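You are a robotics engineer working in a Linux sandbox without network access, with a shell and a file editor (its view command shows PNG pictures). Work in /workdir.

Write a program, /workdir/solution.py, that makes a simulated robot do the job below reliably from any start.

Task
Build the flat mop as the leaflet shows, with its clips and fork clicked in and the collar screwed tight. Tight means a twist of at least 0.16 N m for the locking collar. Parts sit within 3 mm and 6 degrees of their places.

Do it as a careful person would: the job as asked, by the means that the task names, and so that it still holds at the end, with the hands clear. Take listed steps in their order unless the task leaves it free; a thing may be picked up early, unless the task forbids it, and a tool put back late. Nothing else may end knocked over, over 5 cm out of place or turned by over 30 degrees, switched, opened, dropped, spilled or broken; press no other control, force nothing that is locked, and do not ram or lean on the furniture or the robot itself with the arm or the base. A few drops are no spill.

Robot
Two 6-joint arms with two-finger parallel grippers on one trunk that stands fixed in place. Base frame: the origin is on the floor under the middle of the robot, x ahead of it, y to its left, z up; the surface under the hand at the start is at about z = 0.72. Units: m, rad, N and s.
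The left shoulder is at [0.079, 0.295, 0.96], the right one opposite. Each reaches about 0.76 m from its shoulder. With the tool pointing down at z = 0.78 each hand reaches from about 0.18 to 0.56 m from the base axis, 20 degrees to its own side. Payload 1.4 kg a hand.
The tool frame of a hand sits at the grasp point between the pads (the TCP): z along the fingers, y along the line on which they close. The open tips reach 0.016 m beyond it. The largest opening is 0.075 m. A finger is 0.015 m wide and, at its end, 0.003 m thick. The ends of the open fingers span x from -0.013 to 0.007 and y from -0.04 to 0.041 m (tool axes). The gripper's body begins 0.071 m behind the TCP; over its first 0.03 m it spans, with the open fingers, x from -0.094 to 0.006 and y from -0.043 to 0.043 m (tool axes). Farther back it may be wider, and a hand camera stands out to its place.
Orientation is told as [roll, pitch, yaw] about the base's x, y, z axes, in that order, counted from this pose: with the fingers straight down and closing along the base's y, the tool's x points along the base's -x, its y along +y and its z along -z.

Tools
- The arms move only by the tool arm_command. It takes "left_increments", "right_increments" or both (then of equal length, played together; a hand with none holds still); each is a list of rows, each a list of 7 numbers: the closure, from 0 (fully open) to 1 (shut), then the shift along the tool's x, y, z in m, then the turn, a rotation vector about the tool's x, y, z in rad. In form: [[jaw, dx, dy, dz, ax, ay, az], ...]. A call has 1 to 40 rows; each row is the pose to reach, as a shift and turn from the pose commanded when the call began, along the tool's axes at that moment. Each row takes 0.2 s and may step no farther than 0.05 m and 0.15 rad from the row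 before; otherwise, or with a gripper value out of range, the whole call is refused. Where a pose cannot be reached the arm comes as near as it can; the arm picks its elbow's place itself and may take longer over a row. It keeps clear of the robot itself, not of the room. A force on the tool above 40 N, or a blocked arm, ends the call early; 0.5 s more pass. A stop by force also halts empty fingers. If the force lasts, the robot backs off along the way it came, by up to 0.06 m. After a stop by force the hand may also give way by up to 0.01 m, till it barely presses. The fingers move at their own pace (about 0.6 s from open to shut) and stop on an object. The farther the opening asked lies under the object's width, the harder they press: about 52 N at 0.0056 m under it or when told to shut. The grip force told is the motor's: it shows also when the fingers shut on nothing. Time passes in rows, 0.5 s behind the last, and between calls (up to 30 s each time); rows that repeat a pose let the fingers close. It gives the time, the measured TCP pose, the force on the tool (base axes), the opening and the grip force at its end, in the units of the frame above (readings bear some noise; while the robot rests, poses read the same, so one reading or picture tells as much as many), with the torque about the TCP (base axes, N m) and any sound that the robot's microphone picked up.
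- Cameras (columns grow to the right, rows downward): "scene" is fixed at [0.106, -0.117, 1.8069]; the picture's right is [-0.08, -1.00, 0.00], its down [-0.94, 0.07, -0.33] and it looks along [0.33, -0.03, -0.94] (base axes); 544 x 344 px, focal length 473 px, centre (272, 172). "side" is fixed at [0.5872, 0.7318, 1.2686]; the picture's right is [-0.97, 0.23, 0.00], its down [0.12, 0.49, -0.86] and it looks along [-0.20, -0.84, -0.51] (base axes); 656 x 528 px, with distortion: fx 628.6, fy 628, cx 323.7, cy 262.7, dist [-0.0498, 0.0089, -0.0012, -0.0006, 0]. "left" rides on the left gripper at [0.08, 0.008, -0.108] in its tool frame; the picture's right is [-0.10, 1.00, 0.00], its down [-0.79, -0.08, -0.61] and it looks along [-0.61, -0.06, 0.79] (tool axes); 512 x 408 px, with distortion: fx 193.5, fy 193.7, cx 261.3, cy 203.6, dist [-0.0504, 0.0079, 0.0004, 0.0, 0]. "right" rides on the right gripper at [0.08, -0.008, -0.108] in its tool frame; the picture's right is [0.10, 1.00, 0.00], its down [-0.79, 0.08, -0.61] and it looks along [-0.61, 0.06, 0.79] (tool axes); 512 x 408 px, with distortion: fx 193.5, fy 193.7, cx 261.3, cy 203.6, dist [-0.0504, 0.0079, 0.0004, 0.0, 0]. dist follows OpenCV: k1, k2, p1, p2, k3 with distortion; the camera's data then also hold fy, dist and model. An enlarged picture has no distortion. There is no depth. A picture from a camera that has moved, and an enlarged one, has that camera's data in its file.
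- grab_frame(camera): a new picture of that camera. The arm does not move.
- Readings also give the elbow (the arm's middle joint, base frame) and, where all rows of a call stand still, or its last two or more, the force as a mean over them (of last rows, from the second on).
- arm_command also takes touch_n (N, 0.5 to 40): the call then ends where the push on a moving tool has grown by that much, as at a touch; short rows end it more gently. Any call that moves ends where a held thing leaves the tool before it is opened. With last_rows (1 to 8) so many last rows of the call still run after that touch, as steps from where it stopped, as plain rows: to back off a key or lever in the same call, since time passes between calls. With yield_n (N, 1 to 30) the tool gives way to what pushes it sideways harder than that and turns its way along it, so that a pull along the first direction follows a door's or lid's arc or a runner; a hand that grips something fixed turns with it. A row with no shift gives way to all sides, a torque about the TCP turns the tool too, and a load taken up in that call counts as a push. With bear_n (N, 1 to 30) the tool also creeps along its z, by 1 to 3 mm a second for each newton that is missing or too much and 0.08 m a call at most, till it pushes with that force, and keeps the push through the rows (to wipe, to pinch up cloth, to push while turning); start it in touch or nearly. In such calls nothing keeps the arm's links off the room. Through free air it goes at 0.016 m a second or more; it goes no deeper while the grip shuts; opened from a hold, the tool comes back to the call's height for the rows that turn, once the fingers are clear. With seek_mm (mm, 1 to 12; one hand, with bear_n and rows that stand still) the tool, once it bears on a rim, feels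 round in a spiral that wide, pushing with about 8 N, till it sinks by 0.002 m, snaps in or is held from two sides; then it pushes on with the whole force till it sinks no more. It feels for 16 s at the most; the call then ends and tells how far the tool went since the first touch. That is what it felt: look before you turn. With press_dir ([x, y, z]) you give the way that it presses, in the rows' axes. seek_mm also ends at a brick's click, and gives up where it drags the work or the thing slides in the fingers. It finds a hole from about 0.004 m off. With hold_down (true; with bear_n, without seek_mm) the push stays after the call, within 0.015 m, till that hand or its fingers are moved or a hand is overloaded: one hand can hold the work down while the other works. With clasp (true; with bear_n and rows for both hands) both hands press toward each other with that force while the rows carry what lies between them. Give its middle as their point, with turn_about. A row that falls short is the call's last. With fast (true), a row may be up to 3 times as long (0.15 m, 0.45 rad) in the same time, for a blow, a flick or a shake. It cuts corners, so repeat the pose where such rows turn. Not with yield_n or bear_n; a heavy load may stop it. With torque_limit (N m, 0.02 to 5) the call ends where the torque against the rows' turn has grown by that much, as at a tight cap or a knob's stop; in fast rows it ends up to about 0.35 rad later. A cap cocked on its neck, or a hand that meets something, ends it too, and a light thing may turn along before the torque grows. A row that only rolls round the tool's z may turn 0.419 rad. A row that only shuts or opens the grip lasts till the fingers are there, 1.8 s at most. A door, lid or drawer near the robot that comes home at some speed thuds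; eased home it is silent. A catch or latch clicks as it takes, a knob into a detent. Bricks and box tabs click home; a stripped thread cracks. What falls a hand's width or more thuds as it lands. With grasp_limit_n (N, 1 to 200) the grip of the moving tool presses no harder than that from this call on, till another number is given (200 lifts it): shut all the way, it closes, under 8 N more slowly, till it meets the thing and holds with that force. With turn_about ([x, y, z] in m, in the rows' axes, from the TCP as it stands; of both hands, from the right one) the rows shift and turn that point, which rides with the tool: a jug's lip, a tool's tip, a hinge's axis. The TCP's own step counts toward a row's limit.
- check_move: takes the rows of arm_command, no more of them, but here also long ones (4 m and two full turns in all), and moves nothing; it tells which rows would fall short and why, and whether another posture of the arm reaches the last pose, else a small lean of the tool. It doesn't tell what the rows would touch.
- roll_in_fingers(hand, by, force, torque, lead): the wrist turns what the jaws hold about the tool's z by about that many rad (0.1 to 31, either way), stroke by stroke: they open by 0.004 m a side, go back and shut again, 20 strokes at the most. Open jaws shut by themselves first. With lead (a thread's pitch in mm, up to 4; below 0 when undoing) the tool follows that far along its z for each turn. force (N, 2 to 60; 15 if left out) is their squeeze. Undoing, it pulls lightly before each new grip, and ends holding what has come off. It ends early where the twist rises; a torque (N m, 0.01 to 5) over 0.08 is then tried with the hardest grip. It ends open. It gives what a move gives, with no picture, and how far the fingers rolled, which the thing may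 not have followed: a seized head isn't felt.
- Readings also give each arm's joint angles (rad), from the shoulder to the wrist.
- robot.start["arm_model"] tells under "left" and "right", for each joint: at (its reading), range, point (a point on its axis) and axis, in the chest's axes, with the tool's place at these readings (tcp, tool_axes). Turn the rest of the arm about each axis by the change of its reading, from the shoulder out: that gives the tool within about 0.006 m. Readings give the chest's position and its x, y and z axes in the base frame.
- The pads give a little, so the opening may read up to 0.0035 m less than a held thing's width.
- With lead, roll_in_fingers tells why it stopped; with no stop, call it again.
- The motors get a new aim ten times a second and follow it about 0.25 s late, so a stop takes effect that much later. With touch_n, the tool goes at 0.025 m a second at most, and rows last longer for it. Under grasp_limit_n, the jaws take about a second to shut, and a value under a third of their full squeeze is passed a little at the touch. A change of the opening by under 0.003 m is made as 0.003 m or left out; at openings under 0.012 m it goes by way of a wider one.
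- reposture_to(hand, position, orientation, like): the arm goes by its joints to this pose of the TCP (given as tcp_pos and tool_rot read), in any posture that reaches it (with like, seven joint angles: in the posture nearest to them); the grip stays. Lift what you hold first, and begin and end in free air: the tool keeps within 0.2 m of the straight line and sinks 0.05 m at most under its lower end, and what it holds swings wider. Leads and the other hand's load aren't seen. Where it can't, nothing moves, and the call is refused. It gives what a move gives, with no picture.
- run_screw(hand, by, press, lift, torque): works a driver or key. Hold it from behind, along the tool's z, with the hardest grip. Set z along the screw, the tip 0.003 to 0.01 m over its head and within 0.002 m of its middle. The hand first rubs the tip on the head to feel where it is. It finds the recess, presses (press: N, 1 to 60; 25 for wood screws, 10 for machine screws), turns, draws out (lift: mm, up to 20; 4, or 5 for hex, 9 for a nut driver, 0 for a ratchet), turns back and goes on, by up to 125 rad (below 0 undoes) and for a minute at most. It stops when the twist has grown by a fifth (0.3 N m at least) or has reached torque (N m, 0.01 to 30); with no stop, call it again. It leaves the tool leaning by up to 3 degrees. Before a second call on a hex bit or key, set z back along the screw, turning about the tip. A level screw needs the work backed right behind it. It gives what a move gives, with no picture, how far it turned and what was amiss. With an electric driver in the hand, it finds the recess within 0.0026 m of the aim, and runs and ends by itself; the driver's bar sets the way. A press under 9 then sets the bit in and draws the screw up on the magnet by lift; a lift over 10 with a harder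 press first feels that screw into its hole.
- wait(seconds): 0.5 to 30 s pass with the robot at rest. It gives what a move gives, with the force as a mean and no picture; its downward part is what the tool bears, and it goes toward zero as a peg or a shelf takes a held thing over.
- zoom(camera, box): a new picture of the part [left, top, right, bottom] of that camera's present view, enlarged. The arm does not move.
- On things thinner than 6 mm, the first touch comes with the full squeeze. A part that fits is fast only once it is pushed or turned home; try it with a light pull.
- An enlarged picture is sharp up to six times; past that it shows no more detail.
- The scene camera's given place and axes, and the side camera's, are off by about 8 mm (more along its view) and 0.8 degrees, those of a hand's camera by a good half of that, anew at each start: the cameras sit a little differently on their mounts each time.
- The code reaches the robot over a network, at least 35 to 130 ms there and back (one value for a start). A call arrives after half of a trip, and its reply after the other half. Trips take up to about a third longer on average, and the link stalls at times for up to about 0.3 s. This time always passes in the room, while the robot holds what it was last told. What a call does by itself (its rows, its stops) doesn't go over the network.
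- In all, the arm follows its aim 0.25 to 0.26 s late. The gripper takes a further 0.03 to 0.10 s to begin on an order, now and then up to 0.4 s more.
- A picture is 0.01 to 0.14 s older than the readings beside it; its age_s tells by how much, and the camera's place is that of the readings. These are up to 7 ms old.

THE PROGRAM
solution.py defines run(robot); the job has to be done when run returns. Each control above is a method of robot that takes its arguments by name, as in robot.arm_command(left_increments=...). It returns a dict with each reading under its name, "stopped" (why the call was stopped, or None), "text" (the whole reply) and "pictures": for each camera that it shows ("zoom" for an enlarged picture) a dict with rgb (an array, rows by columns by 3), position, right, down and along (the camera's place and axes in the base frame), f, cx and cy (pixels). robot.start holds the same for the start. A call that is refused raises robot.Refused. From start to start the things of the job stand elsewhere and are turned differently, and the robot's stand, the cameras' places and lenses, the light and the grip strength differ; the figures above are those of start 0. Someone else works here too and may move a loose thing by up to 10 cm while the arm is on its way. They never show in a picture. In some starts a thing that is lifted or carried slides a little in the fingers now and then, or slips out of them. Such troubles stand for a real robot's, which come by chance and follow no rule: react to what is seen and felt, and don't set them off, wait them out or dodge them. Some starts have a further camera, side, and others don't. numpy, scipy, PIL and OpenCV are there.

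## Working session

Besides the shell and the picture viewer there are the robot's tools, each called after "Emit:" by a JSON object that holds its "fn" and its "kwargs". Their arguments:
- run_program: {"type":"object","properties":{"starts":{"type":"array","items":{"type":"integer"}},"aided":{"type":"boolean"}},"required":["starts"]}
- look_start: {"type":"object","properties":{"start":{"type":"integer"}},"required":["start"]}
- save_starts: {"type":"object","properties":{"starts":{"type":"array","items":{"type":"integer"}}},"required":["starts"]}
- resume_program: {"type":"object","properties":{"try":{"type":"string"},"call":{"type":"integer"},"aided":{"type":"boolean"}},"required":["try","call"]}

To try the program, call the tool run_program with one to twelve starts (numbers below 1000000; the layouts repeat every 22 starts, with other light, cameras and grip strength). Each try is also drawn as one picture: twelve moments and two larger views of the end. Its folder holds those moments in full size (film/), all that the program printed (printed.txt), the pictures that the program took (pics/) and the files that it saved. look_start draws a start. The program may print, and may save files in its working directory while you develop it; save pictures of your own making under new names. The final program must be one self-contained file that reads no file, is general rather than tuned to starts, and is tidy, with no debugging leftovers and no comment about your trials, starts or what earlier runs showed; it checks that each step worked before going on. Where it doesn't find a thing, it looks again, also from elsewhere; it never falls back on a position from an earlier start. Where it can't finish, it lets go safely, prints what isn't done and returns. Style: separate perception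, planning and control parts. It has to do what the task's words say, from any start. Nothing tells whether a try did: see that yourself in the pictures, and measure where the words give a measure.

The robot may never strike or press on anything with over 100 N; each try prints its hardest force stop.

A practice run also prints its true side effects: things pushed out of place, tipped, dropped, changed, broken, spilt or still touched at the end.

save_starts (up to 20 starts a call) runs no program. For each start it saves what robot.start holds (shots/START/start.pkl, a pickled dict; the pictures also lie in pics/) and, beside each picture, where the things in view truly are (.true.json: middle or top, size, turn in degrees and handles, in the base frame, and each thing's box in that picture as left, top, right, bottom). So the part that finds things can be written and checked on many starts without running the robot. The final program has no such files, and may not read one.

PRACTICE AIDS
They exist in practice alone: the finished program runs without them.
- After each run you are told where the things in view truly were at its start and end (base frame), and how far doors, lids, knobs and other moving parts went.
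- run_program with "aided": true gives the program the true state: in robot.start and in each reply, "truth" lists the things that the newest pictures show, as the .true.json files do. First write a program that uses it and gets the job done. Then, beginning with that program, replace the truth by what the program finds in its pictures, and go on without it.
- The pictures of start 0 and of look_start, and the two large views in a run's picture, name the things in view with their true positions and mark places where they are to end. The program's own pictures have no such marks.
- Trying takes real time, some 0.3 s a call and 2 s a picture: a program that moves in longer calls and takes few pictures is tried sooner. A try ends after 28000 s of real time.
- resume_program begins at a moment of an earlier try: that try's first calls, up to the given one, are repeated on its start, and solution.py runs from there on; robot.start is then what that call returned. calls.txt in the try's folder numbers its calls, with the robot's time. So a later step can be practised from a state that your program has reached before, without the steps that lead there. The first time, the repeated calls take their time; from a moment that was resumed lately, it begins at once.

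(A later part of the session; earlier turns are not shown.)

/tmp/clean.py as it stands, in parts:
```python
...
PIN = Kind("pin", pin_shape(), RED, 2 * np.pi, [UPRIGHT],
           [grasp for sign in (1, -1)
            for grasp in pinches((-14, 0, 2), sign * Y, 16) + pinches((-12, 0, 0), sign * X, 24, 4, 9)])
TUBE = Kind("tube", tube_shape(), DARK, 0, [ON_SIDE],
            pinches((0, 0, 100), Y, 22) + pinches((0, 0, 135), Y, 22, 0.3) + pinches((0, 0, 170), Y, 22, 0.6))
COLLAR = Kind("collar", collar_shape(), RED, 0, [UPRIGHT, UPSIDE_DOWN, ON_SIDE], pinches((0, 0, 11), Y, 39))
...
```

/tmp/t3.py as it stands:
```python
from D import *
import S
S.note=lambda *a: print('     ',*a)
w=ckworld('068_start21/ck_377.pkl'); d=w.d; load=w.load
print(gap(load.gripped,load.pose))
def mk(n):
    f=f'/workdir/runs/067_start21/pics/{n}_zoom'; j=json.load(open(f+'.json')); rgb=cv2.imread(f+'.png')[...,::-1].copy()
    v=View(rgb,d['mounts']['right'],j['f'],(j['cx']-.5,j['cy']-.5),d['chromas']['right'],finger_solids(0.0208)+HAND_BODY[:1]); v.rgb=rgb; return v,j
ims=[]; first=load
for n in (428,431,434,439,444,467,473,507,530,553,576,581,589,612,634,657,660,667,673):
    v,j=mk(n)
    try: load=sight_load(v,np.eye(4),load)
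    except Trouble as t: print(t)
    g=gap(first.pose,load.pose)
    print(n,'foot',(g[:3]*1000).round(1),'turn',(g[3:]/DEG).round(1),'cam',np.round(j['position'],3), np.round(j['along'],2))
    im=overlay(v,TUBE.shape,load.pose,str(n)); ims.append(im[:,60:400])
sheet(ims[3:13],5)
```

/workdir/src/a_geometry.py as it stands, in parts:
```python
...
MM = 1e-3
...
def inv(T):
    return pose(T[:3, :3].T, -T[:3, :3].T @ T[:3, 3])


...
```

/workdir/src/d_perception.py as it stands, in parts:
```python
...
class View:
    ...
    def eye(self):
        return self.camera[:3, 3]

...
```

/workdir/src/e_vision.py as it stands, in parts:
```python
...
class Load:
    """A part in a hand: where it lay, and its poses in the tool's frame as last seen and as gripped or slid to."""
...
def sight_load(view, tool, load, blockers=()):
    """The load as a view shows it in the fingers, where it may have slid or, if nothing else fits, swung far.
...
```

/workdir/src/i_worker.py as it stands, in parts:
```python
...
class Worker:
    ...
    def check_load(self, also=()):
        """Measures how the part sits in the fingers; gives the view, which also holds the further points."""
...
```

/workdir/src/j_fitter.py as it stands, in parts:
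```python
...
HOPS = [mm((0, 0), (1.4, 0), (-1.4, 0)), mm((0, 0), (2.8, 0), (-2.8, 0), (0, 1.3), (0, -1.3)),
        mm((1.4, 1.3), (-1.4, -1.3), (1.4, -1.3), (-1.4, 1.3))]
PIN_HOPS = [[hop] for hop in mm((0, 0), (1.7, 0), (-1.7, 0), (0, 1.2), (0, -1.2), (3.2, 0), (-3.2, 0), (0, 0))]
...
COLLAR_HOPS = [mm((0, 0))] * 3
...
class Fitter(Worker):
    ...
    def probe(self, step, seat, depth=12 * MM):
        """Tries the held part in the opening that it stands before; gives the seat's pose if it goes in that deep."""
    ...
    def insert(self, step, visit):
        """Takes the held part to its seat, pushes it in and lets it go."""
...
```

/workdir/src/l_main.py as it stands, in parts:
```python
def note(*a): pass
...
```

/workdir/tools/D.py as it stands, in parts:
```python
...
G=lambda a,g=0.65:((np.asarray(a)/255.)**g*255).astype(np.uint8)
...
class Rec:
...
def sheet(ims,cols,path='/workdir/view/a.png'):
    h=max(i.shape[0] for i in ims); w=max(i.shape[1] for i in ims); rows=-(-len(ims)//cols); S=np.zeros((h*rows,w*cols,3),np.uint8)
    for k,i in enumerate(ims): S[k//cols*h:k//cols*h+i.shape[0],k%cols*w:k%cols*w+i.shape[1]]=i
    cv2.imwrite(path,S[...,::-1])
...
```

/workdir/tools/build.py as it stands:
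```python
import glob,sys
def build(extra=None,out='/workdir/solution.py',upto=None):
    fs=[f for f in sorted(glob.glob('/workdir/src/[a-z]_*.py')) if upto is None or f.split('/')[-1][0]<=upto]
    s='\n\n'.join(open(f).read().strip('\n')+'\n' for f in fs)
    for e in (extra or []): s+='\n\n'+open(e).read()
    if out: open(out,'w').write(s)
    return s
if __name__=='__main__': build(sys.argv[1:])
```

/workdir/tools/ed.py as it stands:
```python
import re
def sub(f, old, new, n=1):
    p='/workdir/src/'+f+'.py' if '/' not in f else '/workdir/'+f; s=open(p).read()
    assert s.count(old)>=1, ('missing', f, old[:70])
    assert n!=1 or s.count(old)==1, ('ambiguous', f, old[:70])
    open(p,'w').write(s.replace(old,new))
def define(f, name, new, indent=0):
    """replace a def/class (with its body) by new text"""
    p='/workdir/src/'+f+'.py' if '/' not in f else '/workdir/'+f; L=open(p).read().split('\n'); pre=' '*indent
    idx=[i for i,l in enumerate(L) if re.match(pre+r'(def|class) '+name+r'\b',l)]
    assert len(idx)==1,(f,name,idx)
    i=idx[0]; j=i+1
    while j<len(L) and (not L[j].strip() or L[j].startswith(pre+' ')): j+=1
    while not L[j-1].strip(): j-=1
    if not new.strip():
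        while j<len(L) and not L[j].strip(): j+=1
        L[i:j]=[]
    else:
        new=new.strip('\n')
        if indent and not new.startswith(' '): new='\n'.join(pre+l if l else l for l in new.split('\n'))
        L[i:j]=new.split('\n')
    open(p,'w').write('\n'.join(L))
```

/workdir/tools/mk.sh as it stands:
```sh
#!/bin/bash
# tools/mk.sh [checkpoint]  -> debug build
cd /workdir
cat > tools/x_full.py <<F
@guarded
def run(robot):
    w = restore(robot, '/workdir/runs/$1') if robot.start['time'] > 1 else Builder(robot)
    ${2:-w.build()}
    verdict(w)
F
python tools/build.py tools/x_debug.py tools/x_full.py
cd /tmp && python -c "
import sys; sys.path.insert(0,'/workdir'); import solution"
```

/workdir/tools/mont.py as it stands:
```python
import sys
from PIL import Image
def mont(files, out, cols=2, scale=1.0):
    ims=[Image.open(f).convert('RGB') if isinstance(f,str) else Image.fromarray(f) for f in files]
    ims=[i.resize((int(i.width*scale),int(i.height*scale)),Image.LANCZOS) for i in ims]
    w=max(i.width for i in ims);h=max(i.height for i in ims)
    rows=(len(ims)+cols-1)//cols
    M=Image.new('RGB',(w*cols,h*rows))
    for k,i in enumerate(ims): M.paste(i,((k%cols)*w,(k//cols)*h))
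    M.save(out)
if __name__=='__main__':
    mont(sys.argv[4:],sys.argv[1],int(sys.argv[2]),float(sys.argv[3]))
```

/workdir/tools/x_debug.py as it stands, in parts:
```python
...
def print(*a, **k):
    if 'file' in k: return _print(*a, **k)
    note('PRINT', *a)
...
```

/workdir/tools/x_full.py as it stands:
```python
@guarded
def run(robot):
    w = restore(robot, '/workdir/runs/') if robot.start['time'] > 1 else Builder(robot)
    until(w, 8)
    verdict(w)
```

```bash
cd /workdir && cat tools/S.py | head; cat > /tmp/t9.py <<'EOF'
from D import *
import S, collections
from multiprocessing import Pool
files=pickle.load(open('/tmp/tubeload.pkl','rb'))
by=collections.defaultdict(list)
for f in files: by[f.split('/')[3]].append(f)
tilt=lambda P:np.degrees(np.arctan2(P[0,2],-P[2,2]))
def job(k):
    load=None; row=[]
    for f in by[k]:
        r=Rec(f)
        if load is None: load=Load('left',TUBE,r.width,np.eye(4),r.pose,r.gripped)
        t=time.time()
        try: new=sight_load(r.view,r.tool,load,r.blockers)
        except Trouble: row.append('TROUBLE'); continue
        old=r.result if r.result is not None else r.pose
        d=inv(old)@new.pose; slid=new.gripped is not load.gripped; load=new
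        row.append('%.1f%s(%.1f %.1f)'%(tilt(load.pose),'*'*slid,d[0,3]*1e3,d[1,3]*1e3))
    return k+' '+' '.join(row)+' %.1fs'%(time.time()-t)
if __name__=='__main__':
    with Pool(2) as p: print('\n'.join(p.map(job,list(by))))
EOF
time tools/py /tmp/t9.py; tools/py /tmp/t3.py | grep -v slid
```

```text
import sys; sys.path.insert(0,'/workdir/tools')
import glob as _g
for _f in sorted(_g.glob('/workdir/src/[a-z]_*.py')): exec(compile(open(_f).read(),_f,'exec'))
from mont import mont
import pickle,time,glob,json
np.set_printoptions(precision=3,suppress=True,linewidth=170)
050_start29 63.2(0.0 0.0) 63.2(0.0 0.0) 63.1(0.0 0.0) 0.1s
051_start30 68.1(0.0 0.0) 67.9(0.0 0.0) 67.9(0.0 0.0) 67.9(0.0 0.0) 67.8(0.0 0.0) 67.8(0.0 0.0) 0.1s
052_start32 22.7(1.2 -0.2) 22.6(-0.8 0.1) 22.6(0.8 0.6) 22.6(1.5 0.4) 0.2s
053_start34 29.6(-0.1 0.1) 29.8(0.9 0.4) 29.9(0.8 0.2) 0.1s
054_start35 22.6(-0.4 -0.1) 22.5(-0.1 -0.2) 22.5(1.1 0.0) 22.5(1.9 0.2) 0.1s
054_start37 22.7(0.0 0.3) 22.6(0.1 0.2) 22.5(1.2 0.3) 22.6(-0.1 0.1) 22.5(1.4 0.5) 22.5(1.2 0.1) 0.2s
054_start38 22.4(0.3 -0.1) 22.4(0.2 0.2) 22.4(-0.0 0.2) 22.4(0.2 0.4) 22.4(0.0 0.4) 0.2s
054_start39 -37.3(0.0 0.0) -37.5(0.0 0.0) -37.4(0.0 0.0) -37.4(0.0 0.0) -37.4(0.0 0.0) -37.5(0.0 0.0) 0.1s
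054_start40 22.6(0.7 0.0) 22.5(0.6 0.4) 22.5(1.7 1.0) 22.6(0.6 0.0) 22.5(1.5 0.7) 22.5(0.5 0.7) 0.2s
054_start41 22.4(0.3 -0.2) 22.3(0.3 0.2) 22.3(0.7 0.9) 22.3(0.8 1.1) 22.3(0.3 0.2) 22.3(0.2 0.4) 0.2s
060_start45 22.6(0.1 0.0) 22.7(-0.9 -0.0) 22.7(1.8 -0.0) 22.7(2.8 -0.0) 22.7(3.1 0.7) 0.2s
060_start46 22.7(-1.2 0.4) 22.7(1.2 -0.0) 22.7(2.1 0.3) 0.2s
060_start47 22.5(1.1 0.3) 22.5(-0.4 0.2) 22.4(0.9 0.5) 22.6(1.8 0.5) 0.2s
060_start48 26.6(0.0 -0.3) 26.8(1.2 -0.2) 26.9(1.8 0.1) 0.1s
060_start49 21.4*(-2.7 0.0) 21.6(-1.4 0.3) 21.6(-1.3 0.3) 21.7(-1.2 0.4) 21.7(-1.4 0.4) 0.2s
060_start50 22.7(-1.7 0.1) 22.8(0.6 0.3) 22.8(1.0 0.5) 22.8(1.7 0.2) 0.2s
060_start51 22.5(0.9 -0.0) 22.3(1.2 0.4) 22.3(1.7 0.5) 0.2s
060_start52 22.4(-0.0 -0.2) 22.4(0.4 -0.3) 22.4(1.5 0.1) 22.4(2.1 0.0) 0.2s
061_start53 22.9(1.0 0.3) 22.7(-0.9 -0.1) 22.7(1.0 0.5) 22.7(2.7 1.1) 22.8(2.6 1.0) 22.7(-0.9 -0.1) 0.2s
061_start54 23.2(0.7 0.5) 23.1(-0.6 0.4) 23.0(0.6 0.3) 23.0(0.8 0.5) 0.2s
061_start55 22.3(0.5 -0.2) 22.4(0.9 -0.2) 22.4(1.8 0.0) 22.4(1.8 0.5) 22.4(2.4 0.4) 22.4(2.4 0.2) 0.2s
061_start56 33.6(0.4 -0.0) 33.0(-0.0 0.0) 33.0(0.1 0.0) 0.1s
061_start57 22.4(-0.3 -0.2) 22.4(-0.2 -0.1) 22.4(1.3 -0.0) 22.4(2.3 0.3) 0.2s
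061_start58 21.8(-0.1 0.1) 21.7(-0.2 0.1) 21.7(-0.3 0.3) 21.7(-0.3 0.0) 21.7(0.9 0.4) 0.2s
061_start59 22.1(0.7 0.1) 22.0(0.6 0.4) 22.0(1.3 0.7) 22.0(1.2 1.0) 22.0(0.1 0.3) 21.9(1.1 0.6) 0.2s
061_start60 22.0(0.2 -0.1) 22.0(0.3 0.2) 22.0(0.1 0.5) 0.2s
061_start61 -37.3(0.0 0.0) -37.3(0.0 0.0) -37.3(0.0 0.0) 0.1s
061_start62 22.1*(-1.6 -0.0) 22.3(0.2 0.9) 22.3(0.7 0.7) 0.2s
061_start63 22.4(0.9 -0.2) 22.3(0.3 0.3) 22.3(1.5 1.1) 22.2(0.1 0.1) 22.3(1.4 0.9) 22.2(0.2 0.2) 0.2s
062_start66 22.4(0.1 0.0) 22.5(-0.8 0.1) 22.5(0.8 0.1) 22.5(1.2 0.4) 22.5(1.9 0.6) 0.2s
062_start67 22.6(-1.4 -0.0) 22.6(-0.7 0.3) 22.6(0.5 0.8) 22.6(1.5 0.7) 22.6(2.0 0.9) 22.6(1.7 1.1) 24.9*(6.6 0.9) 24.8(6.0 1.3) 24.8(6.5 1.0) 0.2s
062_start68 22.7(-1.4 0.3) 22.9(2.7 -0.5) 22.8(3.3 0.1) 0.2s
062_start69 22.2(-0.4 -0.1) 22.3(0.4 0.5) 22.2(0.7 1.0) 22.3(0.9 1.0) 22.3(1.0 1.3) 0.2s
062_start70 22.4(-1.7 0.3) 22.5(-0.6 -0.5) 22.5(0.1 -0.1) 22.5(0.1 -0.1) 22.5(0.7 0.0) 0.2s
062_start71 22.2(0.6 0.1) 22.2(0.8 0.3) 22.2(0.9 0.7) 22.1(0.5 0.6) 22.1(0.9 0.3) 22.1(1.1 1.0) 0.2s
062_start72 22.8(-1.7 -0.0) 22.9(2.2 0.8) 22.9(2.7 0.5) 0.2s
062_start73 22.8(-0.5 -0.4) 22.9(-0.2 -0.1) 22.8(1.2 0.5) 22.8(1.5 0.6) 22.8(2.2 0.3) 0.2s
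062_start74 22.3(1.3 0.2) 22.3(2.3 0.3) 22.3(1.2 0.3) 22.2(2.2 0.7) 22.3(1.1 0.4) 22.2(1.0 -0.0) 0.2s
062_start75 22.7*(-0.3 -0.0) 22.5(-0.4 -0.1) 22.5(0.6 0.8) 22.5(1.6 0.8) 22.5(2.5 0.9) 0.2s
063_start76 22.5(0.5 -0.1) 22.4(0.3 0.5) 22.4(0.1 0.5) 0.2s
063_start77 22.4(-1.2 -0.0) 22.5(-0.4 -0.4) 22.5(1.1 0.1) 22.5(1.0 0.4) 22.5(1.7 0.6) 0.2s
063_start78 33.9(0.1 0.0) 33.8(-0.0 -0.1) 33.8(0.1 0.0) 0.2s
063_start79 22.6(-0.9 -0.3) 22.8(-0.4 -0.0) 22.8(1.2 0.3) 22.8(1.9 0.8) 22.8(2.1 0.9) 0.2s
063_start80 22.3(-0.7 0.0) 22.3(-0.2 0.4) 22.3(1.6 0.4) 22.3(2.1 0.5) 22.3(-0.3 0.2) 22.3(1.3 0.3) 0.2s
063_start81 22.6(-1.4 0.1) 22.6(0.7 -0.3) 22.6(1.1 0.2) 22.6(1.7 0.4) 0.2s
063_start82 22.5(-0.9 0.0) 22.6(-0.7 0.2) 22.5(1.2 0.6) 22.5(2.2 0.8) 22.5(2.6 0.8) 0.2s
063_start83 46.6*(-2.2 -0.2) 48.6*(1.2 -0.4) 48.6(-0.4 -0.1) 48.6(1.0 -0.4) 48.5(-0.7 -0.1) 48.5(-1.4 0.1) 0.2s
063_start84 22.7(-0.6 -0.2) 22.7(1.2 0.2) 22.7(1.9 0.3) 22.7(2.5 0.3) 0.2s
063_start85 22.3(0.9 -0.0) 22.2(0.8 0.2) 22.1(1.6 0.6) 22.1(0.3 0.2) 22.1(0.8 0.1) 22.1(1.0 0.5) 0.2s
066_start92 22.6*(-1.2 0.2) 22.7(0.6 -0.1) 22.6(1.3 0.5) 22.7(1.7 0.6) 22.6(2.2 0.9) 0.2s
066_start95 26.3(-0.3 -0.1) 26.2(-0.3 -0.2) 26.1(0.3 0.3) 26.0(0.8 -0.1) 26.1(0.8 0.4) 26.1(-0.8 -0.4) 0.2s
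068_start21 22.8(0.6 0.2) 22.8(4.4 0.2) 22.9(5.1 0.2) 0.2s
068_start65 22.4(-1.1 -0.1) 22.6(1.5 0.2) 22.5(2.4 0.4) 22.9(1.5 0.5) 22.9(2.2 0.4) 22.9(2.6 0.6) 0.2s
[-0.001 -0.001 -0.001  0.007 -0.     0.003]
428 foot [-2.7 -0.2  4.1] turn [ 0.2 -0.1  0.1] cam [ 0.488 -0.315  1.02 ] [-0.19  0.18 -0.96]
431 foot [-2.3 -0.2  4.3] turn [ 0.1 -0.   0.1] cam [ 0.381 -0.163  1.072] [-0.22  0.14 -0.97]
434 foot [-2.3  0.2  4.3] turn [-0. -0.  0.] cam [ 0.383 -0.164  1.067] [-0.22  0.13 -0.97]
439 foot [-2.3  0.2  4.4] turn [-0.1 -0.   0. ] cam [ 0.384 -0.164  1.066] [-0.23  0.13 -0.97]
444 foot [-2.2  0.2  4.4] turn [-0.1  0.  -0. ] cam [ 0.384 -0.165  1.066] [-0.23  0.14 -0.96]
467 foot [-7.8  1.   1.9] turn [-0.4 -3.6 -0.1] cam [ 0.381 -0.164  1.072] [-0.23  0.15 -0.96]
473 foot [-7.7  1.2  1.9] turn [-0.4 -3.6 -0.2] cam [ 0.38  -0.163  1.066] [-0.21  0.13 -0.97]
507 foot [-9.3  1.3  1.1] turn [-0.4 -4.8 -0.2] cam [ 0.38  -0.161  1.071] [-0.22  0.13 -0.97]
530 foot [-9.4  1.4  1. ] turn [-0.4 -4.9 -0.3] cam [ 0.379 -0.159  1.066] [-0.22  0.14 -0.96]
553 foot [-9.2  1.4  1.1] turn [-0.4 -4.8 -0.3] cam [ 0.38  -0.158  1.063] [-0.24  0.14 -0.96]
576 foot [-9.4  1.3  1. ] turn [-0.4 -4.9 -0.2] cam [ 0.38  -0.159  1.065] [-0.23  0.14 -0.96]
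581 foot [-9.3  1.5  1. ] turn [-0.4 -4.9 -0.3] cam [ 0.383 -0.162  1.056] [-0.24  0.15 -0.96]
589 foot [-9.4  1.3  1. ] turn [-0.4 -4.9 -0.2] cam [ 0.381 -0.173  1.057] [-0.23  0.16 -0.96]
612 foot [-9.6  1.2  0.9] turn [-0.4 -5.  -0.2] cam [ 0.378 -0.163  1.064] [-0.23  0.15 -0.96]
634 foot [-9.6  1.3  0.9] turn [-0.4 -5.  -0.2] cam [ 0.379 -0.162  1.064] [-0.23  0.14 -0.96]
657 foot [-9.6  1.3  0.9] turn [-0.4 -5.1 -0.2] cam [ 0.379 -0.162  1.064] [-0.23  0.15 -0.96]
660 foot [-9.4  1.4  1. ] turn [-0.4 -5.  -0.2] cam [ 0.38  -0.163  1.055] [-0.23  0.14 -0.96]
667 foot [-9.9  1.3  0.9] turn [-0.4 -5.3 -0.2] cam [ 0.386 -0.17   1.052] [-0.25  0.16 -0.96]
673 foot [-9.9  1.1  0.9] turn [-0.3 -5.3 -0.2] cam [ 0.38  -0.163  1.056] [-0.22  0.14 -0.96]
real	0m21.592s
user	0m40.062s
sys	0m0.637s
```

```bash
cd /workdir && sed -n 672,700p runs/067_start21/calls.txt | cut -c1-200; ls runs/067_start21/pics | grep -E '^(6[7-9]|70)[0-9]_zoom.png' | tr '\n' ' '; cat > /tmp/t5.py <<'EOF'
from D import *
ims=[]
for f in sorted(glob.glob('/workdir/runs/067_start21/pics/*_zoom.png')):
    n=int(os.path.basename(f).split('_')[0])
    if 672<=n<=700:
        rgb=G(cv2.imread(f)[...,::-1]).copy(); cv2.putText(rgb,str(n),(10,25),0,0.8,(255,0,0),2); ims.append(cv2.resize(rgb,(384,306)))
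sheet(ims[:8],4)
EOF
tools/py /tmp/t5.py
```

```text
672 1051.7 s zoom
673 1054.0 s arm_command
674 1056.1 s arm_command
675 1058.3 s arm_command
676 1060.0 s arm_command
677 1061.4 s arm_command
678 1062.9 s arm_command
679 1064.6 s arm_command
680 1064.7 s zoom
681 1070.0 s arm_command
682 1072.0 s arm_command
683 1074.1 s arm_command
684 1074.2 s zoom
685 1074.3 s zoom
686 1076.6 s arm_command
687 1078.8 s arm_command
688 1080.9 s arm_command
689 1083.1 s arm_command
690 1083.1 s zoom
691 1083.4 s zoom
692 1085.7 s arm_command
693 1087.9 s arm_command
694 1088.0 s zoom
695 1088.1 s zoom
696 1090.3 s arm_command
697 1093.5 s arm_command
698 1095.5 s arm_command
699 1097.2 s arm_command
700 1098.2 s arm_command
673_zoom.png 674_zoom.png 683_zoom.png 684_zoom.png 686_zoom.png 687_zoom.png 689_zoom.png 690_zoom.png 692_zoom.png 693_zoom.png 695_zoom.png 697_zoom.png 698_zoom.png 699_zoom.png 700_zoom.png 701_zoom.png 702_zoom.png 703_zoom.png 708_zoom.png 
```

View /workdir/view/a.png

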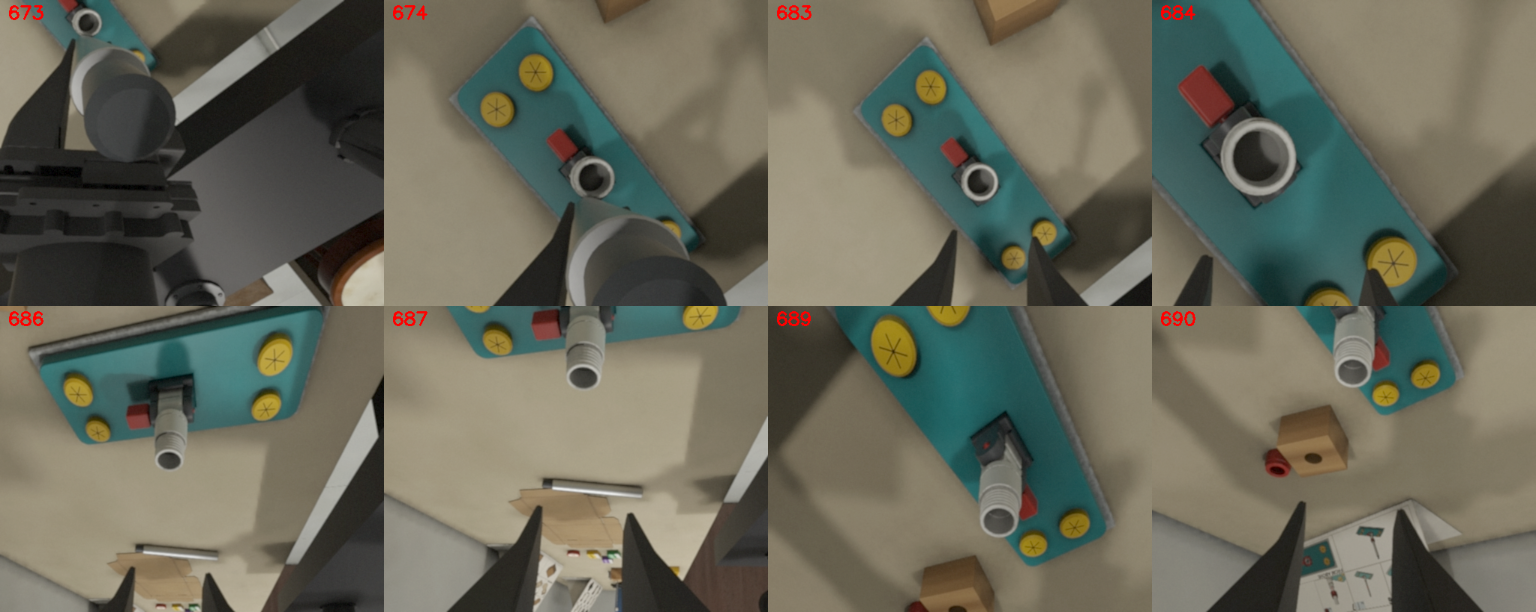

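```bash
cd /workdir && cat > /tmp/e2.py <<'EOF'
import sys; sys.path.insert(0,'/workdir/tools')
from ed import sub
sub('j_fitter','PIN_HOPS = [[hop]','SINGLE_HOPS = [[hop]')
sub('j_fitter','''        probe = {PIN: self.probe_pin, COLLAR: self.probe_collar}.get(step.kind, self.probe)
        for hops in {PIN: PIN_HOPS, COLLAR: COLLAR_HOPS}.get(step.kind, HOPS):''','''        probe = {PIN: self.probe_pin, TUBE: self.probe_tube, COLLAR: self.probe_collar}.get(step.kind, self.probe)
        for hops in {PIN: SINGLE_HOPS, TUBE: SINGLE_HOPS, COLLAR: COLLAR_HOPS}.get(step.kind, HOPS):''')
sub('j_fitter','''    def centre_collar(self''','''    def probe_tube(self, step, seat):
        """Tries the tube in the socket and looks where its foot has got to, as the rim may swing it aside."""
        if self.probe(step, seat) is None:
            return None
        self.check_load()
        foot = (inv(seat) @ self.arms[self.load.hand].tool @ self.load.pose)[:3, 3]
        note("FOOT", foot * 1000)
        return seat if np.hypot(*foot[:2]) < 8 * MM and foot[2] < step.depth - 3 * MM else None

    def centre_collar(self''')
EOF
python /tmp/e2.py && tools/mk.sh && cat tools/tr.sh
```

```text
#!/bin/bash
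# troubles per run
for d in /workdir/runs/$1_*; do echo "== $(basename $d) $(grep -c 'CHECKPOINT step' $d/log.txt) steps; $(tail -1 $d/log.txt)"; grep "TROUBLE\|Error" $d/log.txt | sed 's/ [0-9]*s\] TROUBLE/]/' | cut -c1-130 | awk '{k=$0; sub(/^\[[0-9]*\] /,"",k); if (k!=p) printf "%s%s", (NR>1?"\n":""), $0; else printf " +"; p=k} END {print ""}' | head -${2:-8}; done
```

Emit:
{"fn": "run_program", "kwargs": {"starts": [21,65,67,72,78,83,61,29], "aided": true}}

```text
start 21: the program ran to its end; ended at 1476 s after 915 calls; force stops 0; side effects: none; picture: runs/069_start21/film.png
truly, at the start (base frame, m): mop plate middle [0.355, -0.146, 0.729], turned -2.0 degrees; handle socket middle [0.501, -0.444, 0.759], turned 24.0 degrees; pivot pin middle [0.614, -0.129, 0.728], turned -179.0 degrees; handle tube middle [0.467, -0.291, 0.834], turned -107.0 degrees; cloth clip middle [0.472, -0.015, 0.73], turned -23.0 degrees; cloth clip middle [0.544, 0.009, 0.73], turned -151.0 degrees; cloth clip middle [0.506, 0.063, 0.73], turned -21.0 degrees; cloth clip middle [0.591, -0.182, 0.73], turned -13.0 degrees; swivel fork middle [0.459, 0.188, 0.736], turned 116.0 degrees; locking collar middle [0.48, -0.378, 0.733], turned 41.0 degrees; handle stand middle [0.467, -0.291, 0.745], turned -107.0 degrees; brown card box lid flap middle [0.533, 0.275, 0.721], turned to 0.0 degrees (shut 90.0, open 0.0); brown card box right lid wing middle [0.432, 0.371, 0.721], turned to 0.0 degrees (shut 90.0, open 0.0); brown card box lid middle [0.533, 0.374, 0.721], turned to 0.0 degrees (shut 90.0, open 0.0); brown card box right back ear middle [0.422, 0.478, 0.721], turned to 0.0 degrees (shut 90.0, open 0.0); brown card box left lid wing middle [0.634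, 0.371, 0.721], turned to 0.0 degrees (shut 90.0, open 0.0)
truly, at the end (base frame, m): mop plate middle [0.351, -0.145, 0.729], turned -3.0 degrees; handle socket middle [0.351, -0.145, 0.783], turned -6.0 degrees; pivot pin middle [0.362, -0.146, 0.762], turned -3.0 degrees; handle tube middle [0.351, -0.145, 0.888], turned -100.0 degrees; cloth clip middle [0.445, -0.172, 0.739], turned -141.0 degrees; cloth clip middle [0.447, -0.126, 0.739], turned -170.0 degrees; cloth clip middle [0.257, -0.118, 0.739], turned 165.0 degrees; cloth clip middle [0.255, -0.164, 0.739], turned -129.0 degrees; swivel fork middle [0.351, -0.145, 0.751], turned 177.0 degrees; locking collar middle [0.351, -0.145, 0.817], turned -1.0 degrees; brown card box right lid wing middle [0.432, 0.371, 0.721], turned to 0.0 degrees (shut 90.0, open 0.0); handle stand middle [0.466, -0.292, 0.745], turned -107.0 degrees; brown card box right back ear middle [0.422, 0.478, 0.721], turned to 0.0 degrees (shut 90.0, open 0.0); brown card box right side middle [0.422, 0.587, 0.721], turned to 0.0 degrees (shut 90.0, open 0.0); brown card box lid middle [0.533, 0.374, 0.721], turned to 0.0 degrees (shut 90.0, open 0.0); brown card box lid flap middle [0.533, 0.275, 0.721], turned to 0.0 degrees (shut 90.0, open 0.0)
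truly, parts that move: brown card box lid flap turns from 90 (shut) to 0 (open) degrees: 0 at the start, 0 to 0 on the way, 0 at the end; brown card box right lid wing turns from 90 (shut) to 0 (open) degrees: 0 at the start, 0 to 0 on the way, 0 at the end; brown card box lid turns from 90 (shut) to 0 (open) degrees: 0 at the start, 0 to 0 on the way, 0 at the end; brown card box right back ear turns from 90 (shut) to 0 (open) degrees: 0 at the start, 0 to 0 on the way, 0 at the end; brown card box left lid wing turns from 90 (shut) to 0 (open) degrees: 0 at the start, 0 to 0 on the way, 0 at the end; brown card box right side turns from 90 (shut) to 0 (open) degrees: 0 at the start, 0 to 0 on the way, 0 at the end; brown card box back wall turns from 90 (shut) to 0 (open) degrees: -0 at the start, -0 to -0 on the way, -0 at the end

start 65: the program ran to its end; ended at 1700 s after 1037 calls; force stops 0; side effects: none; picture: runs/069_start65/film.png
truly, at the start (base frame, m): mop plate middle [0.355, -0.146, 0.729], turned -2.0 degrees; handle socket middle [0.501, -0.444, 0.759], turned 24.0 degrees; pivot pin middle [0.614, -0.129, 0.728], turned -179.0 degrees; handle tube middle [0.467, -0.291, 0.834], turned -107.0 degrees; cloth clip middle [0.472, -0.015, 0.73], turned -23.0 degrees; cloth clip middle [0.544, 0.009, 0.73], turned -151.0 degrees; cloth clip middle [0.506, 0.063, 0.73], turned -21.0 degrees; cloth clip middle [0.591, -0.182, 0.73], turned -13.0 degrees; swivel fork middle [0.459, 0.188, 0.736], turned 116.0 degrees; locking collar middle [0.48, -0.378, 0.733], turned 41.0 degrees; handle stand middle [0.467, -0.291, 0.745], turned -107.0 degrees; brown card box right lid wing middle [0.432, 0.371, 0.721], turned to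 0.0 degrees (shut 90.0, open 0.0); brown card box lid flap middle [0.533, 0.275, 0.721], turned to 0.0 degrees (shut 90.0, open 0.0)
truly, at the end (base frame, m): mop plate middle [0.352, -0.145, 0.729], turned -3.0 degrees; handle socket middle [0.353, -0.145, 0.783], turned -3.0 degrees; pivot pin middle [0.363, -0.145, 0.762], turned -3.0 degrees; handle tube middle [0.353, -0.145, 0.888], turned -100.0 degrees; cloth clip middle [0.446, -0.173, 0.739], turned 49.0 degrees; cloth clip middle [0.259, -0.117, 0.739], turned 45.0 degrees; cloth clip middle [0.256, -0.163, 0.739], turned 158.0 degrees; cloth clip middle [0.449, -0.127, 0.739], turned 152.0 degrees; swivel fork middle [0.352, -0.145, 0.751], turned 177.0 degrees; locking collar middle [0.353, -0.145, 0.817], turned -92.0 degrees; brown card box right lid wing middle [0.432, 0.371, 0.721], turned to 0.0 degrees (shut 90.0, open 0.0); brown card box right back ear middle [0.422, 0.478, 0.721], turned to 0.0 degrees (shut 90.0, open 0.0); handle stand middle [0.467, -0.291, 0.745], turned -107.0 degrees; brown card box right side middle [0.422, 0.587, 0.721], turned to 0.0 degrees (shut 90.0, open 0.0); brown card box lid middle [0.533, 0.374, 0.721], turned to 0.0 degrees (shut 90.0, open 0.0); brown card box lid flap middle [0.533, 0.275, 0.721], turned to 0.0 degrees (shut 90.0, open 0.0)
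truly, parts that move: brown card box right lid wing turns from 90 (shut) to 0 (open) degrees: 0 at the start, 0 to 0 on the way, 0 at the end; brown card box lid flap turns from 90 (shut) to 0 (open) degrees: 0 at the start, 0 to 0 on the way, 0 at the end; brown card box right back ear turns from 90 (shut) to 0 (open) degrees: 0 at the start, 0 to 0 on the way, 0 at the end; brown card box right side turns from 90 (shut) to 0 (open) degrees: 0 at the start, 0 to 0 on the way, 0 at the end; brown card box lid turns from 90 (shut) to 0 (open) degrees: 0 at the start, 0 to 0 on the way, 0 at the end; brown card box left lid wing turns from 90 (shut) to 0 (open) degrees: 0 at the start, 0 to 0 on the way, 0 at the end; brown card box back wall turns from 90 (shut) to 0 (open) degrees: -0 at the start, -0 to -0 on the way, -0 at the end

start 67: the program ran to its end; ended at 1411 s after 860 calls; force stops 0; side effects: none; picture: runs/069_start67/film.png
truly, at the start (base frame, m): mop plate middle [0.397, 0.024, 0.729], turned 4.0 degrees; handle socket middle [0.461, -0.096, 0.759], turned -173.0 degrees; pivot pin middle [0.461, -0.404, 0.728], turned -160.0 degrees; handle tube middle [0.426, -0.32, 0.834], turned -110.0 degrees; cloth clip middle [0.517, -0.094, 0.73], turned -105.0 degrees; cloth clip middle [0.4, 0.238, 0.73], turned 35.0 degrees; cloth clip middle [0.58, -0.03, 0.73], turned 121.0 degrees; cloth clip middle [0.587, -0.136, 0.73], turned 141.0 degrees; swivel fork middle [0.578, 0.166, 0.736], turned 140.0 degrees; locking collar middle [0.562, -0.285, 0.733], turned -62.0 degrees; handle stand middle [0.426, -0.32, 0.745], turned -110.0 degrees
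truly, at the end (base frame, m): mop plate middle [0.395, 0.024, 0.729], turned 3.0 degrees; handle socket middle [0.395, 0.024, 0.783], turned 1.0 degrees; pivot pin middle [0.407, 0.025, 0.762], turned 4.0 degrees; handle tube middle [0.395, 0.024, 0.888], turned -80.0 degrees; cloth clip middle [0.302, -0.005, 0.739], turned -41.0 degrees; cloth clip middle [0.489, 0.052, 0.739], turned -101.0 degrees; cloth clip middle [0.492, 0.006, 0.739], turned 135.0 degrees; cloth clip middle [0.299, 0.041, 0.739], turned 3.0 degrees; swivel fork middle [0.395, 0.024, 0.751], turned 4.0 degrees; locking collar middle [0.395, 0.024, 0.817], turned 49.0 degrees; handle stand middle [0.426, -0.321, 0.745], turned -110.0 degrees; brown card box right lid wing middle [0.432, 0.421, 0.721], turned to 0.0 degrees (shut 90.0, open 0.0); brown card box right back ear middle [0.422, 0.528, 0.721], turned to 0.0 degrees (shut 90.0, open 0.0); brown card box lid flap middle [0.533, 0.325, 0.721], turned to 0.0 degrees (shut 90.0, open 0.0); brown card box lid middle [0.533, 0.424, 0.721], turned to 0.0 degrees (shut 90.0, open 0.0); brown card box right side middle [0.422, 0.637, 0.721], turned to 0.0 degrees (shut 90.0, open 0.0)
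truly, parts that move: brown card box right lid wing turns from 90 (shut) to 0 (open) degrees: 0 at the start, 0 to 0 on the way, 0 at the end; brown card box right back ear turns from 90 (shut) to 0 (open) degrees: 0 at the start, 0 to 0 on the way, 0 at the end; brown card box lid flap turns from 90 (shut) to 0 (open) degrees: 0 at the start, 0 to 0 on the way, 0 at the end; brown card box lid turns from 90 (shut) to 0 (open) degrees: 0 at the start, 0 to 0 on the way, 0 at the end; brown card box left lid wing turns from 90 (shut) to 0 (open) degrees: 0 at the start, 0 to 0 on the way, 0 at the end; brown card box right side turns from 90 (shut) to 0 (open) degrees: 0 at the start, 0 to 0 on the way, 0 at the end; brown card box back wall turns from 90 (shut) to 0 (open) degrees: -0 at the start, -0 to -0 on the way, -0 at the end

start 72: the program ran to its end; ended at 1418 s after 871 calls; force stops 0; side effects: none; picture: runs/069_start72/film.png
truly, at the start (base frame, m): mop plate middle [0.381, -0.115, 0.729], turned 94.0 degrees; handle socket middle [0.628, -0.184, 0.759], turned 112.0 degrees; pivot pin middle [0.631, -0.264, 0.728], turned 134.0 degrees; handle tube middle [0.573, -0.366, 0.834], turned -100.0 degrees; cloth clip middle [0.566, 0.207, 0.73], turned 59.0 degrees; cloth clip middle [0.406, 0.22, 0.73], turned -93.0 degrees; cloth clip middle [0.542, 0.095, 0.73], turned 176.0 degrees; cloth clip middle [0.479, -0.163, 0.73], turned -109.0 degrees; swivel fork middle [0.373, 0.114, 0.736], turned 57.0 degrees; locking collar middle [0.404, -0.406, 0.733], turned 50.0 degrees; brown card box lid flap middle [0.533, 0.275, 0.721], turned to 0.0 degrees (shut 90.0, open 0.0); brown card box right lid wing middle [0.432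, 0.371, 0.721], turned to 0.0 degrees (shut 90.0, open 0.0); brown card box lid middle [0.533, 0.374, 0.721], turned to 0.0 degrees (shut 90.0, open 0.0); handle stand middle [0.573, -0.366, 0.745], turned -100.0 degrees; brown card box right back ear middle [0.422, 0.478, 0.721], turned to 0.0 degrees (shut 90.0, open 0.0); brown card box left lid wing middle [0.634, 0.371, 0.721], turned to 0.0 degrees (shut 90.0, open 0.0)
truly, at the end (base frame, m): mop plate middle [0.381, -0.115, 0.729], turned 93.0 degrees; handle socket middle [0.381, -0.115, 0.783], turned 92.0 degrees; pivot pin middle [0.382, -0.126, 0.762], turned -86.0 degrees; handle tube middle [0.381, -0.115, 0.888], turned -74.0 degrees; cloth clip middle [0.363, -0.211, 0.739], turned -125.0 degrees; cloth clip middle [0.399, -0.019, 0.739], turned 126.0 degrees; cloth clip middle [0.353, -0.021, 0.739], turned -61.0 degrees; cloth clip middle [0.409, -0.208, 0.739], turned -43.0 degrees; swivel fork middle [0.381, -0.115, 0.751], turned 94.0 degrees; locking collar middle [0.381, -0.115, 0.817], turned -134.0 degrees; brown card box right lid wing middle [0.432, 0.371, 0.721], turned to 0.0 degrees (shut 90.0, open 0.0); brown card box right back ear middle [0.422, 0.478, 0.721], turned to 0.0 degrees (shut 90.0, open 0.0); brown card box right side middle [0.422, 0.587, 0.721], turned to 0.0 degrees (shut 90.0, open 0.0); brown card box lid middle [0.533, 0.374, 0.721], turned to 0.0 degrees (shut 90.0, open 0.0); brown card box lid flap middle [0.533, 0.275, 0.721], turned to 0.0 degrees (shut 90.0, open 0.0); brown card box back wall middle [0.533, 0.478, 0.721], turned to -0.0 degrees (shut 90.0, open 0.0)
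truly, parts that move: brown card box lid flap turns from 90 (shut) to 0 (open) degrees: 0 at the start, 0 to 0 on the way, 0 at the end; brown card box right lid wing turns from 90 (shut) to 0 (open) degrees: 0 at the start, 0 to 0 on the way, 0 at the end; brown card box lid turns from 90 (shut) to 0 (open) degrees: 0 at the start, 0 to 0 on the way, 0 at the end; brown card box right back ear turns from 90 (shut) to 0 (open) degrees: 0 at the start, 0 to 0 on the way, 0 at the end; brown card box left lid wing turns from 90 (shut) to 0 (open) degrees: 0 at the start, 0 to 0 on the way, 0 at the end; brown card box right side turns from 90 (shut) to 0 (open) degrees: 0 at the start, 0 to 0 on the way, 0 at the end; brown card box back wall turns from 90 (shut) to 0 (open) degrees: -0 at the start, -0 to -0 on the way, -0 at the end; brown card box left back ear turns from 90 (shut) to 0 (open) degrees: 0 at the start, 0 to 0 on the way, 0 at the end

start 78: the program ran to its end; ended at 1593 s after 954 calls; force stops 0; side effects: none; picture: runs/069_start78/film.png
truly, at the start (base frame, m): mop plate middle [0.373, 0.054, 0.729], turned 75.0 degrees; handle socket middle [0.576, -0.122, 0.759], turned -88.0 degrees; pivot pin middle [0.543, -0.319, 0.728], turned -37.0 degrees; handle tube middle [0.602, -0.199, 0.834], turned -77.0 degrees; cloth clip middle [0.539, 0.019, 0.73], turned 41.0 degrees; cloth clip middle [0.524, 0.306, 0.73], turned 4.0 degrees; cloth clip middle [0.733, 0.169, 0.73], turned -70.0 degrees; cloth clip middle [0.471, 0.306, 0.73], turned 158.0 degrees; swivel fork middle [0.313, 0.282, 0.736], turned -175.0 degrees; locking collar middle [0.37, -0.148, 0.733], turned 111.0 degrees; handle stand middle [0.602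, -0.199, 0.745], turned -77.0 degrees; brown card box lid flap middle [0.583, 0.425, 0.721], turned to 0.0 degrees (shut 90.0, open 0.0); brown card box right lid wing middle [0.482, 0.521, 0.721], turned to 0.0 degrees (shut 90.0, open 0.0)
truly, at the end (base frame, m): mop plate middle [0.37, 0.054, 0.729], turned 75.0 degrees; handle socket middle [0.37, 0.054, 0.783], turned -108.0 degrees; pivot pin middle [0.373, 0.064, 0.762], turned 75.0 degrees; handle tube middle [0.37, 0.054, 0.888], turned -41.0 degrees; cloth clip middle [0.373, 0.151, 0.739], turned -96.0 degrees; cloth clip middle [0.418, 0.139, 0.739], turned -179.0 degrees; cloth clip middle [0.323, -0.032, 0.739], turned -119.0 degrees; cloth clip middle [0.368, -0.044, 0.739], turned 38.0 degrees; swivel fork middle [0.37, 0.054, 0.751], turned 75.0 degrees; locking collar middle [0.37, 0.054, 0.817], turned -74.0 degrees; brown card box right lid wing middle [0.482, 0.521, 0.721], turned to 0.0 degrees (shut 90.0, open 0.0)
truly, parts that move: brown card box lid flap turns from 90 (shut) to 0 (open) degrees: 0 at the start, 0 to 0 on the way, 0 at the end; brown card box right lid wing turns from 90 (shut) to 0 (open) degrees: 0 at the start, 0 to 0 on the way, 0 at the end; brown card box lid turns from 90 (shut) to 0 (open) degrees: 0 at the start, 0 to 0 on the way, 0 at the end; brown card box left lid wing turns from 90 (shut) to 0 (open) degrees: 0 at the start, 0 to 0 on the way, 0 at the end; brown card box right back ear turns from 90 (shut) to 0 (open) degrees: 0 at the start, 0 to 0 on the way, 0 at the end; brown card box back wall turns from 90 (shut) to 0 (open) degrees: -0 at the start, -0 to -0 on the way, -0 at the end; brown card box left back ear turns from 90 (shut) to 0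 (open) degrees: 0 at the start, 0 to 0 on the way, 0 at the end

start 83: the program ran to its end; ended at 1512 s after 922 calls; force stops 0; side effects: none; picture: runs/069_start83/film.png
truly, at the start (base frame, m): mop plate middle [0.355, -0.061, 0.729], turned -108.0 degrees; handle socket middle [0.562, -0.376, 0.759], turned 77.0 degrees; pivot pin middle [0.651, 0.089, 0.728], turned -133.0 degrees; handle tube middle [0.604, -0.179, 0.834], turned -54.0 degrees; cloth clip middle [0.515, 0.02, 0.73], turned 121.0 degrees; cloth clip middle [0.376, 0.167, 0.73], turned 158.0 degrees; cloth clip middle [0.655, 0.177, 0.73], turned 112.0 degrees; cloth clip middle [0.514, 0.22, 0.73], turned 83.0 degrees; swivel fork middle [0.446, 0.163, 0.736], turned -55.0 degrees; locking collar middle [0.333, -0.279, 0.733], turned -98.0 degrees; brown card box lid flap middle [0.533, 0.375, 0.721], turned to 0.0 degrees (shut 90.0, open 0.0); brown card box right lid wing middle [0.432, 0.471, 0.721], turned to 0.0 degrees (shut 90.0, open 0.0); handle stand middle [0.604, -0.179, 0.745], turned -54.0 degrees
truly, at the end (base frame, m): mop plate middle [0.356, -0.062, 0.729], turned -109.0 degrees; handle socket middle [0.356, -0.062, 0.783], turned 68.0 degrees; pivot pin middle [0.359, -0.052, 0.762], turned 71.0 degrees; handle tube middle [0.356, -0.062, 0.888], turned -39.0 degrees; cloth clip middle [0.408, 0.02, 0.739], turned 111.0 degrees; cloth clip middle [0.303, -0.145, 0.739], turned -49.0 degrees; cloth clip middle [0.347, -0.159, 0.739], turned 11.0 degrees; cloth clip middle [0.365, 0.035, 0.739], turned 50.0 degrees; swivel fork middle [0.356, -0.062, 0.751], turned 71.0 degrees; locking collar middle [0.356, -0.062, 0.817],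 turned -71.0 degrees; brown card box right lid wing middle [0.432, 0.471, 0.721], turned to 0.0 degrees (shut 90.0, open 0.0); brown card box right back ear middle [0.422, 0.578, 0.721], turned to 0.0 degrees (shut 90.0, open 0.0); brown card box lid flap middle [0.533, 0.375, 0.721], turned to 0.0 degrees (shut 90.0, open 0.0); brown card box lid middle [0.533, 0.474, 0.721], turned to 0.0 degrees (shut 90.0, open 0.0)
truly, parts that move: brown card box lid flap turns from 90 (shut) to 0 (open) degrees: 0 at the start, 0 to 0 on the way, 0 at the end; brown card box right lid wing turns from 90 (shut) to 0 (open) degrees: 0 at the start, 0 to 0 on the way, 0 at the end; brown card box right back ear turns from 90 (shut) to 0 (open) degrees: 0 at the start, 0 to 0 on the way, 0 at the end; brown card box lid turns from 90 (shut) to 0 (open) degrees: 0 at the start, 0 to 0 on the way, 0 at the end; brown card box left lid wing turns from 90 (shut) to 0 (open) degrees: 0 at the start, 0 to 0 on the way, 0 at the end; brown card box back wall turns from 90 (shut) to 0 (open) degrees: -0 at the start, -0 to -0 on the way, -0 at the end; brown card box left back ear turns from 90 (shut) to 0 (open) degrees: 0 at the start, 0 to 0 on the way, 0 at the end

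start 61: the program ran to its end; ended at 1806 s after 1176 calls; force stops 0; side effects: none; picture: runs/069_start61/film.png
truly, at the start (base frame, m): mop plate middle [0.355, -0.061, 0.729], turned -108.0 degrees; handle socket middle [0.562, -0.376, 0.759], turned 77.0 degrees; pivot pin middle [0.651, 0.089, 0.728], turned -133.0 degrees; handle tube middle [0.604, -0.179, 0.834], turned -54.0 degrees; cloth clip middle [0.515, 0.02, 0.73], turned 121.0 degrees; cloth clip middle [0.376, 0.167, 0.73], turned 158.0 degrees; cloth clip middle [0.655, 0.177, 0.73], turned 112.0 degrees; cloth clip middle [0.514, 0.22, 0.73], turned 83.0 degrees; swivel fork middle [0.446, 0.163, 0.736], turned -55.0 degrees; locking collar middle [0.333, -0.279, 0.733], turned -98.0 degrees; brown card box lid flap middle [0.533, 0.375, 0.721], turned to 0.0 degrees (shut 90.0, open 0.0); brown card box right lid wing middle [0.432, 0.471, 0.721], turned to 0.0 degrees (shut 90.0, open 0.0); brown card box lid middle [0.533, 0.474, 0.721], turned to 0.0 degrees (shut 90.0, open 0.0); brown card box right back ear middle [0.422, 0.578, 0.721], turned to 0.0 degrees (shut 90.0, open 0.0); handle stand middle [0.604, -0.179, 0.745], turned -54.0 degrees
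truly, at the end (base frame, m): mop plate middle [0.356, -0.066, 0.729], turned -109.0 degrees; handle socket middle [0.356, -0.066, 0.783], turned 67.0 degrees; pivot pin middle [0.36, -0.056, 0.762], turned 70.0 degrees; handle tube middle [0.356, -0.066, 0.888], turned -43.0 degrees; cloth clip middle [0.304, -0.148, 0.739], turned -134.0 degrees; cloth clip middle [0.347, -0.163, 0.739], turned 128.0 degrees; cloth clip middle [0.366, 0.031, 0.739], turned 16.0 degrees; cloth clip middle [0.409, 0.016, 0.739], turned 33.0 degrees; swivel fork middle [0.356, -0.066, 0.751], turned 70.0 degrees; locking collar middle [0.356, -0.066, 0.817], turned -81.0 degrees; brown card box right lid wing middle [0.432, 0.471, 0.721], turned to 0.0 degrees (shut 90.0, open 0.0); brown card box right back ear middle [0.422, 0.578, 0.721], turned to 0.0 degrees (shut 90.0, open 0.0); brown card box lid flap middle [0.533, 0.375, 0.721], turned to 0.0 degrees (shut 90.0, open 0.0); brown card box lid middle [0.533, 0.474, 0.721], turned to 0.0 degrees (shut 90.0, open 0.0)
truly, parts that move: brown card box lid flap turns from 90 (shut) to 0 (open) degrees: 0 at the start, 0 to 0 on the way, 0 at the end; brown card box right lid wing turns from 90 (shut) to 0 (open) degrees: 0 at the start, 0 to 0 on the way, 0 at the end; brown card box lid turns from 90 (shut) to 0 (open) degrees: 0 at the start, 0 to 0 on the way, 0 at the end; brown card box right back ear turns from 90 (shut) to 0 (open) degrees: 0 at the start, 0 to 0 on the way, 0 at the end; brown card box left lid wing turns from 90 (shut) to 0 (open) degrees: 0 at the start, 0 to 0 on the way, 0 at the end; brown card box left back ear turns from 90 (shut) to 0 (open) degrees: 0 at the start, 0 to 0 on the way, 0 at the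 end; brown card box back wall turns from 90 (shut) to 0 (open) degrees: -0 at the start, -0 to -0 on the way, -0 at the end

start 29: the program ran to its end; ended at 1421 s after 824 calls; force stops 0; side effects: none; picture: runs/069_start29/film.png
truly, at the start (base frame, m): mop plate middle [0.409, -0.045, 0.729], turned 0.0 degrees; handle socket middle [0.421, -0.249, 0.759], turned -46.0 degrees; pivot pin middle [0.436, -0.326, 0.728], turned 151.0 degrees; handle tube middle [0.575, -0.222, 0.834], turned -80.0 degrees; cloth clip middle [0.392, 0.312, 0.73], turned 156.0 degrees; cloth clip middle [0.629, 0.0, 0.73], turned 110.0 degrees; cloth clip middle [0.495, 0.203, 0.73], turned -143.0 degrees; cloth clip middle [0.546, 0.108, 0.73], turned 71.0 degrees; swivel fork middle [0.356, 0.185, 0.736], turned 109.0 degrees; locking collar middle [0.477, -0.187, 0.733], turned 83.0 degrees; handle stand middle [0.575, -0.222, 0.745], turned -80.0 degrees; brown card box lid flap middle [0.583, 0.425, 0.721], turned to 0.0 degrees (shut 90.0, open 0.0); brown card box right lid wing middle [0.482, 0.521, 0.721], turned to 0.0 degrees (shut 90.0, open 0.0)
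truly, at the end (base frame, m): mop plate middle [0.412, -0.043, 0.729], turned 0.0 degrees; handle socket middle [0.412, -0.043, 0.783], turned 177.0 degrees; pivot pin middle [0.423, -0.043, 0.762], turned 0.0 degrees; handle tube middle [0.412, -0.043, 0.888], turned -46.0 degrees; cloth clip middle [0.317, -0.065, 0.739], turned 29.0 degrees; cloth clip middle [0.507, -0.067, 0.739], turned 101.0 degrees; cloth clip middle [0.507, -0.021, 0.739], turned 55.0 degrees; cloth clip middle [0.317, -0.019, 0.739], turned -129.0 degrees; swivel fork middle [0.412, -0.043, 0.751], turned 0.0 degrees; locking collar middle [0.412, -0.043, 0.817], turned 117.0 degrees; brown card box right lid wing middle [0.482, 0.521, 0.721], turned to 0.0 degrees (shut 90.0, open 0.0)
truly, parts that move: brown card box lid flap turns from 90 (shut) to 0 (open) degrees: 0 at the start, 0 to 0 on the way, 0 at the end; brown card box right lid wing turns from 90 (shut) to 0 (open) degrees: 0 at the start, 0 to 0 on the way, 0 at the end; brown card box lid turns from 90 (shut) to 0 (open) degrees: 0 at the start, 0 to 0 on the way, 0 at the end; brown card box left lid wing turns from 90 (shut) to 0 (open) degrees: 0 at the start, 0 to 0 on the way, 0 at the end; brown card box right back ear turns from 90 (shut) to 0 (open) degrees: 0 at the start, 0 to 0 on the way, 0 at the end; brown card box back wall turns from 90 (shut) to 0 (open) degrees: -0 at the start, -0 to -0 on the way, -0 at the end
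```

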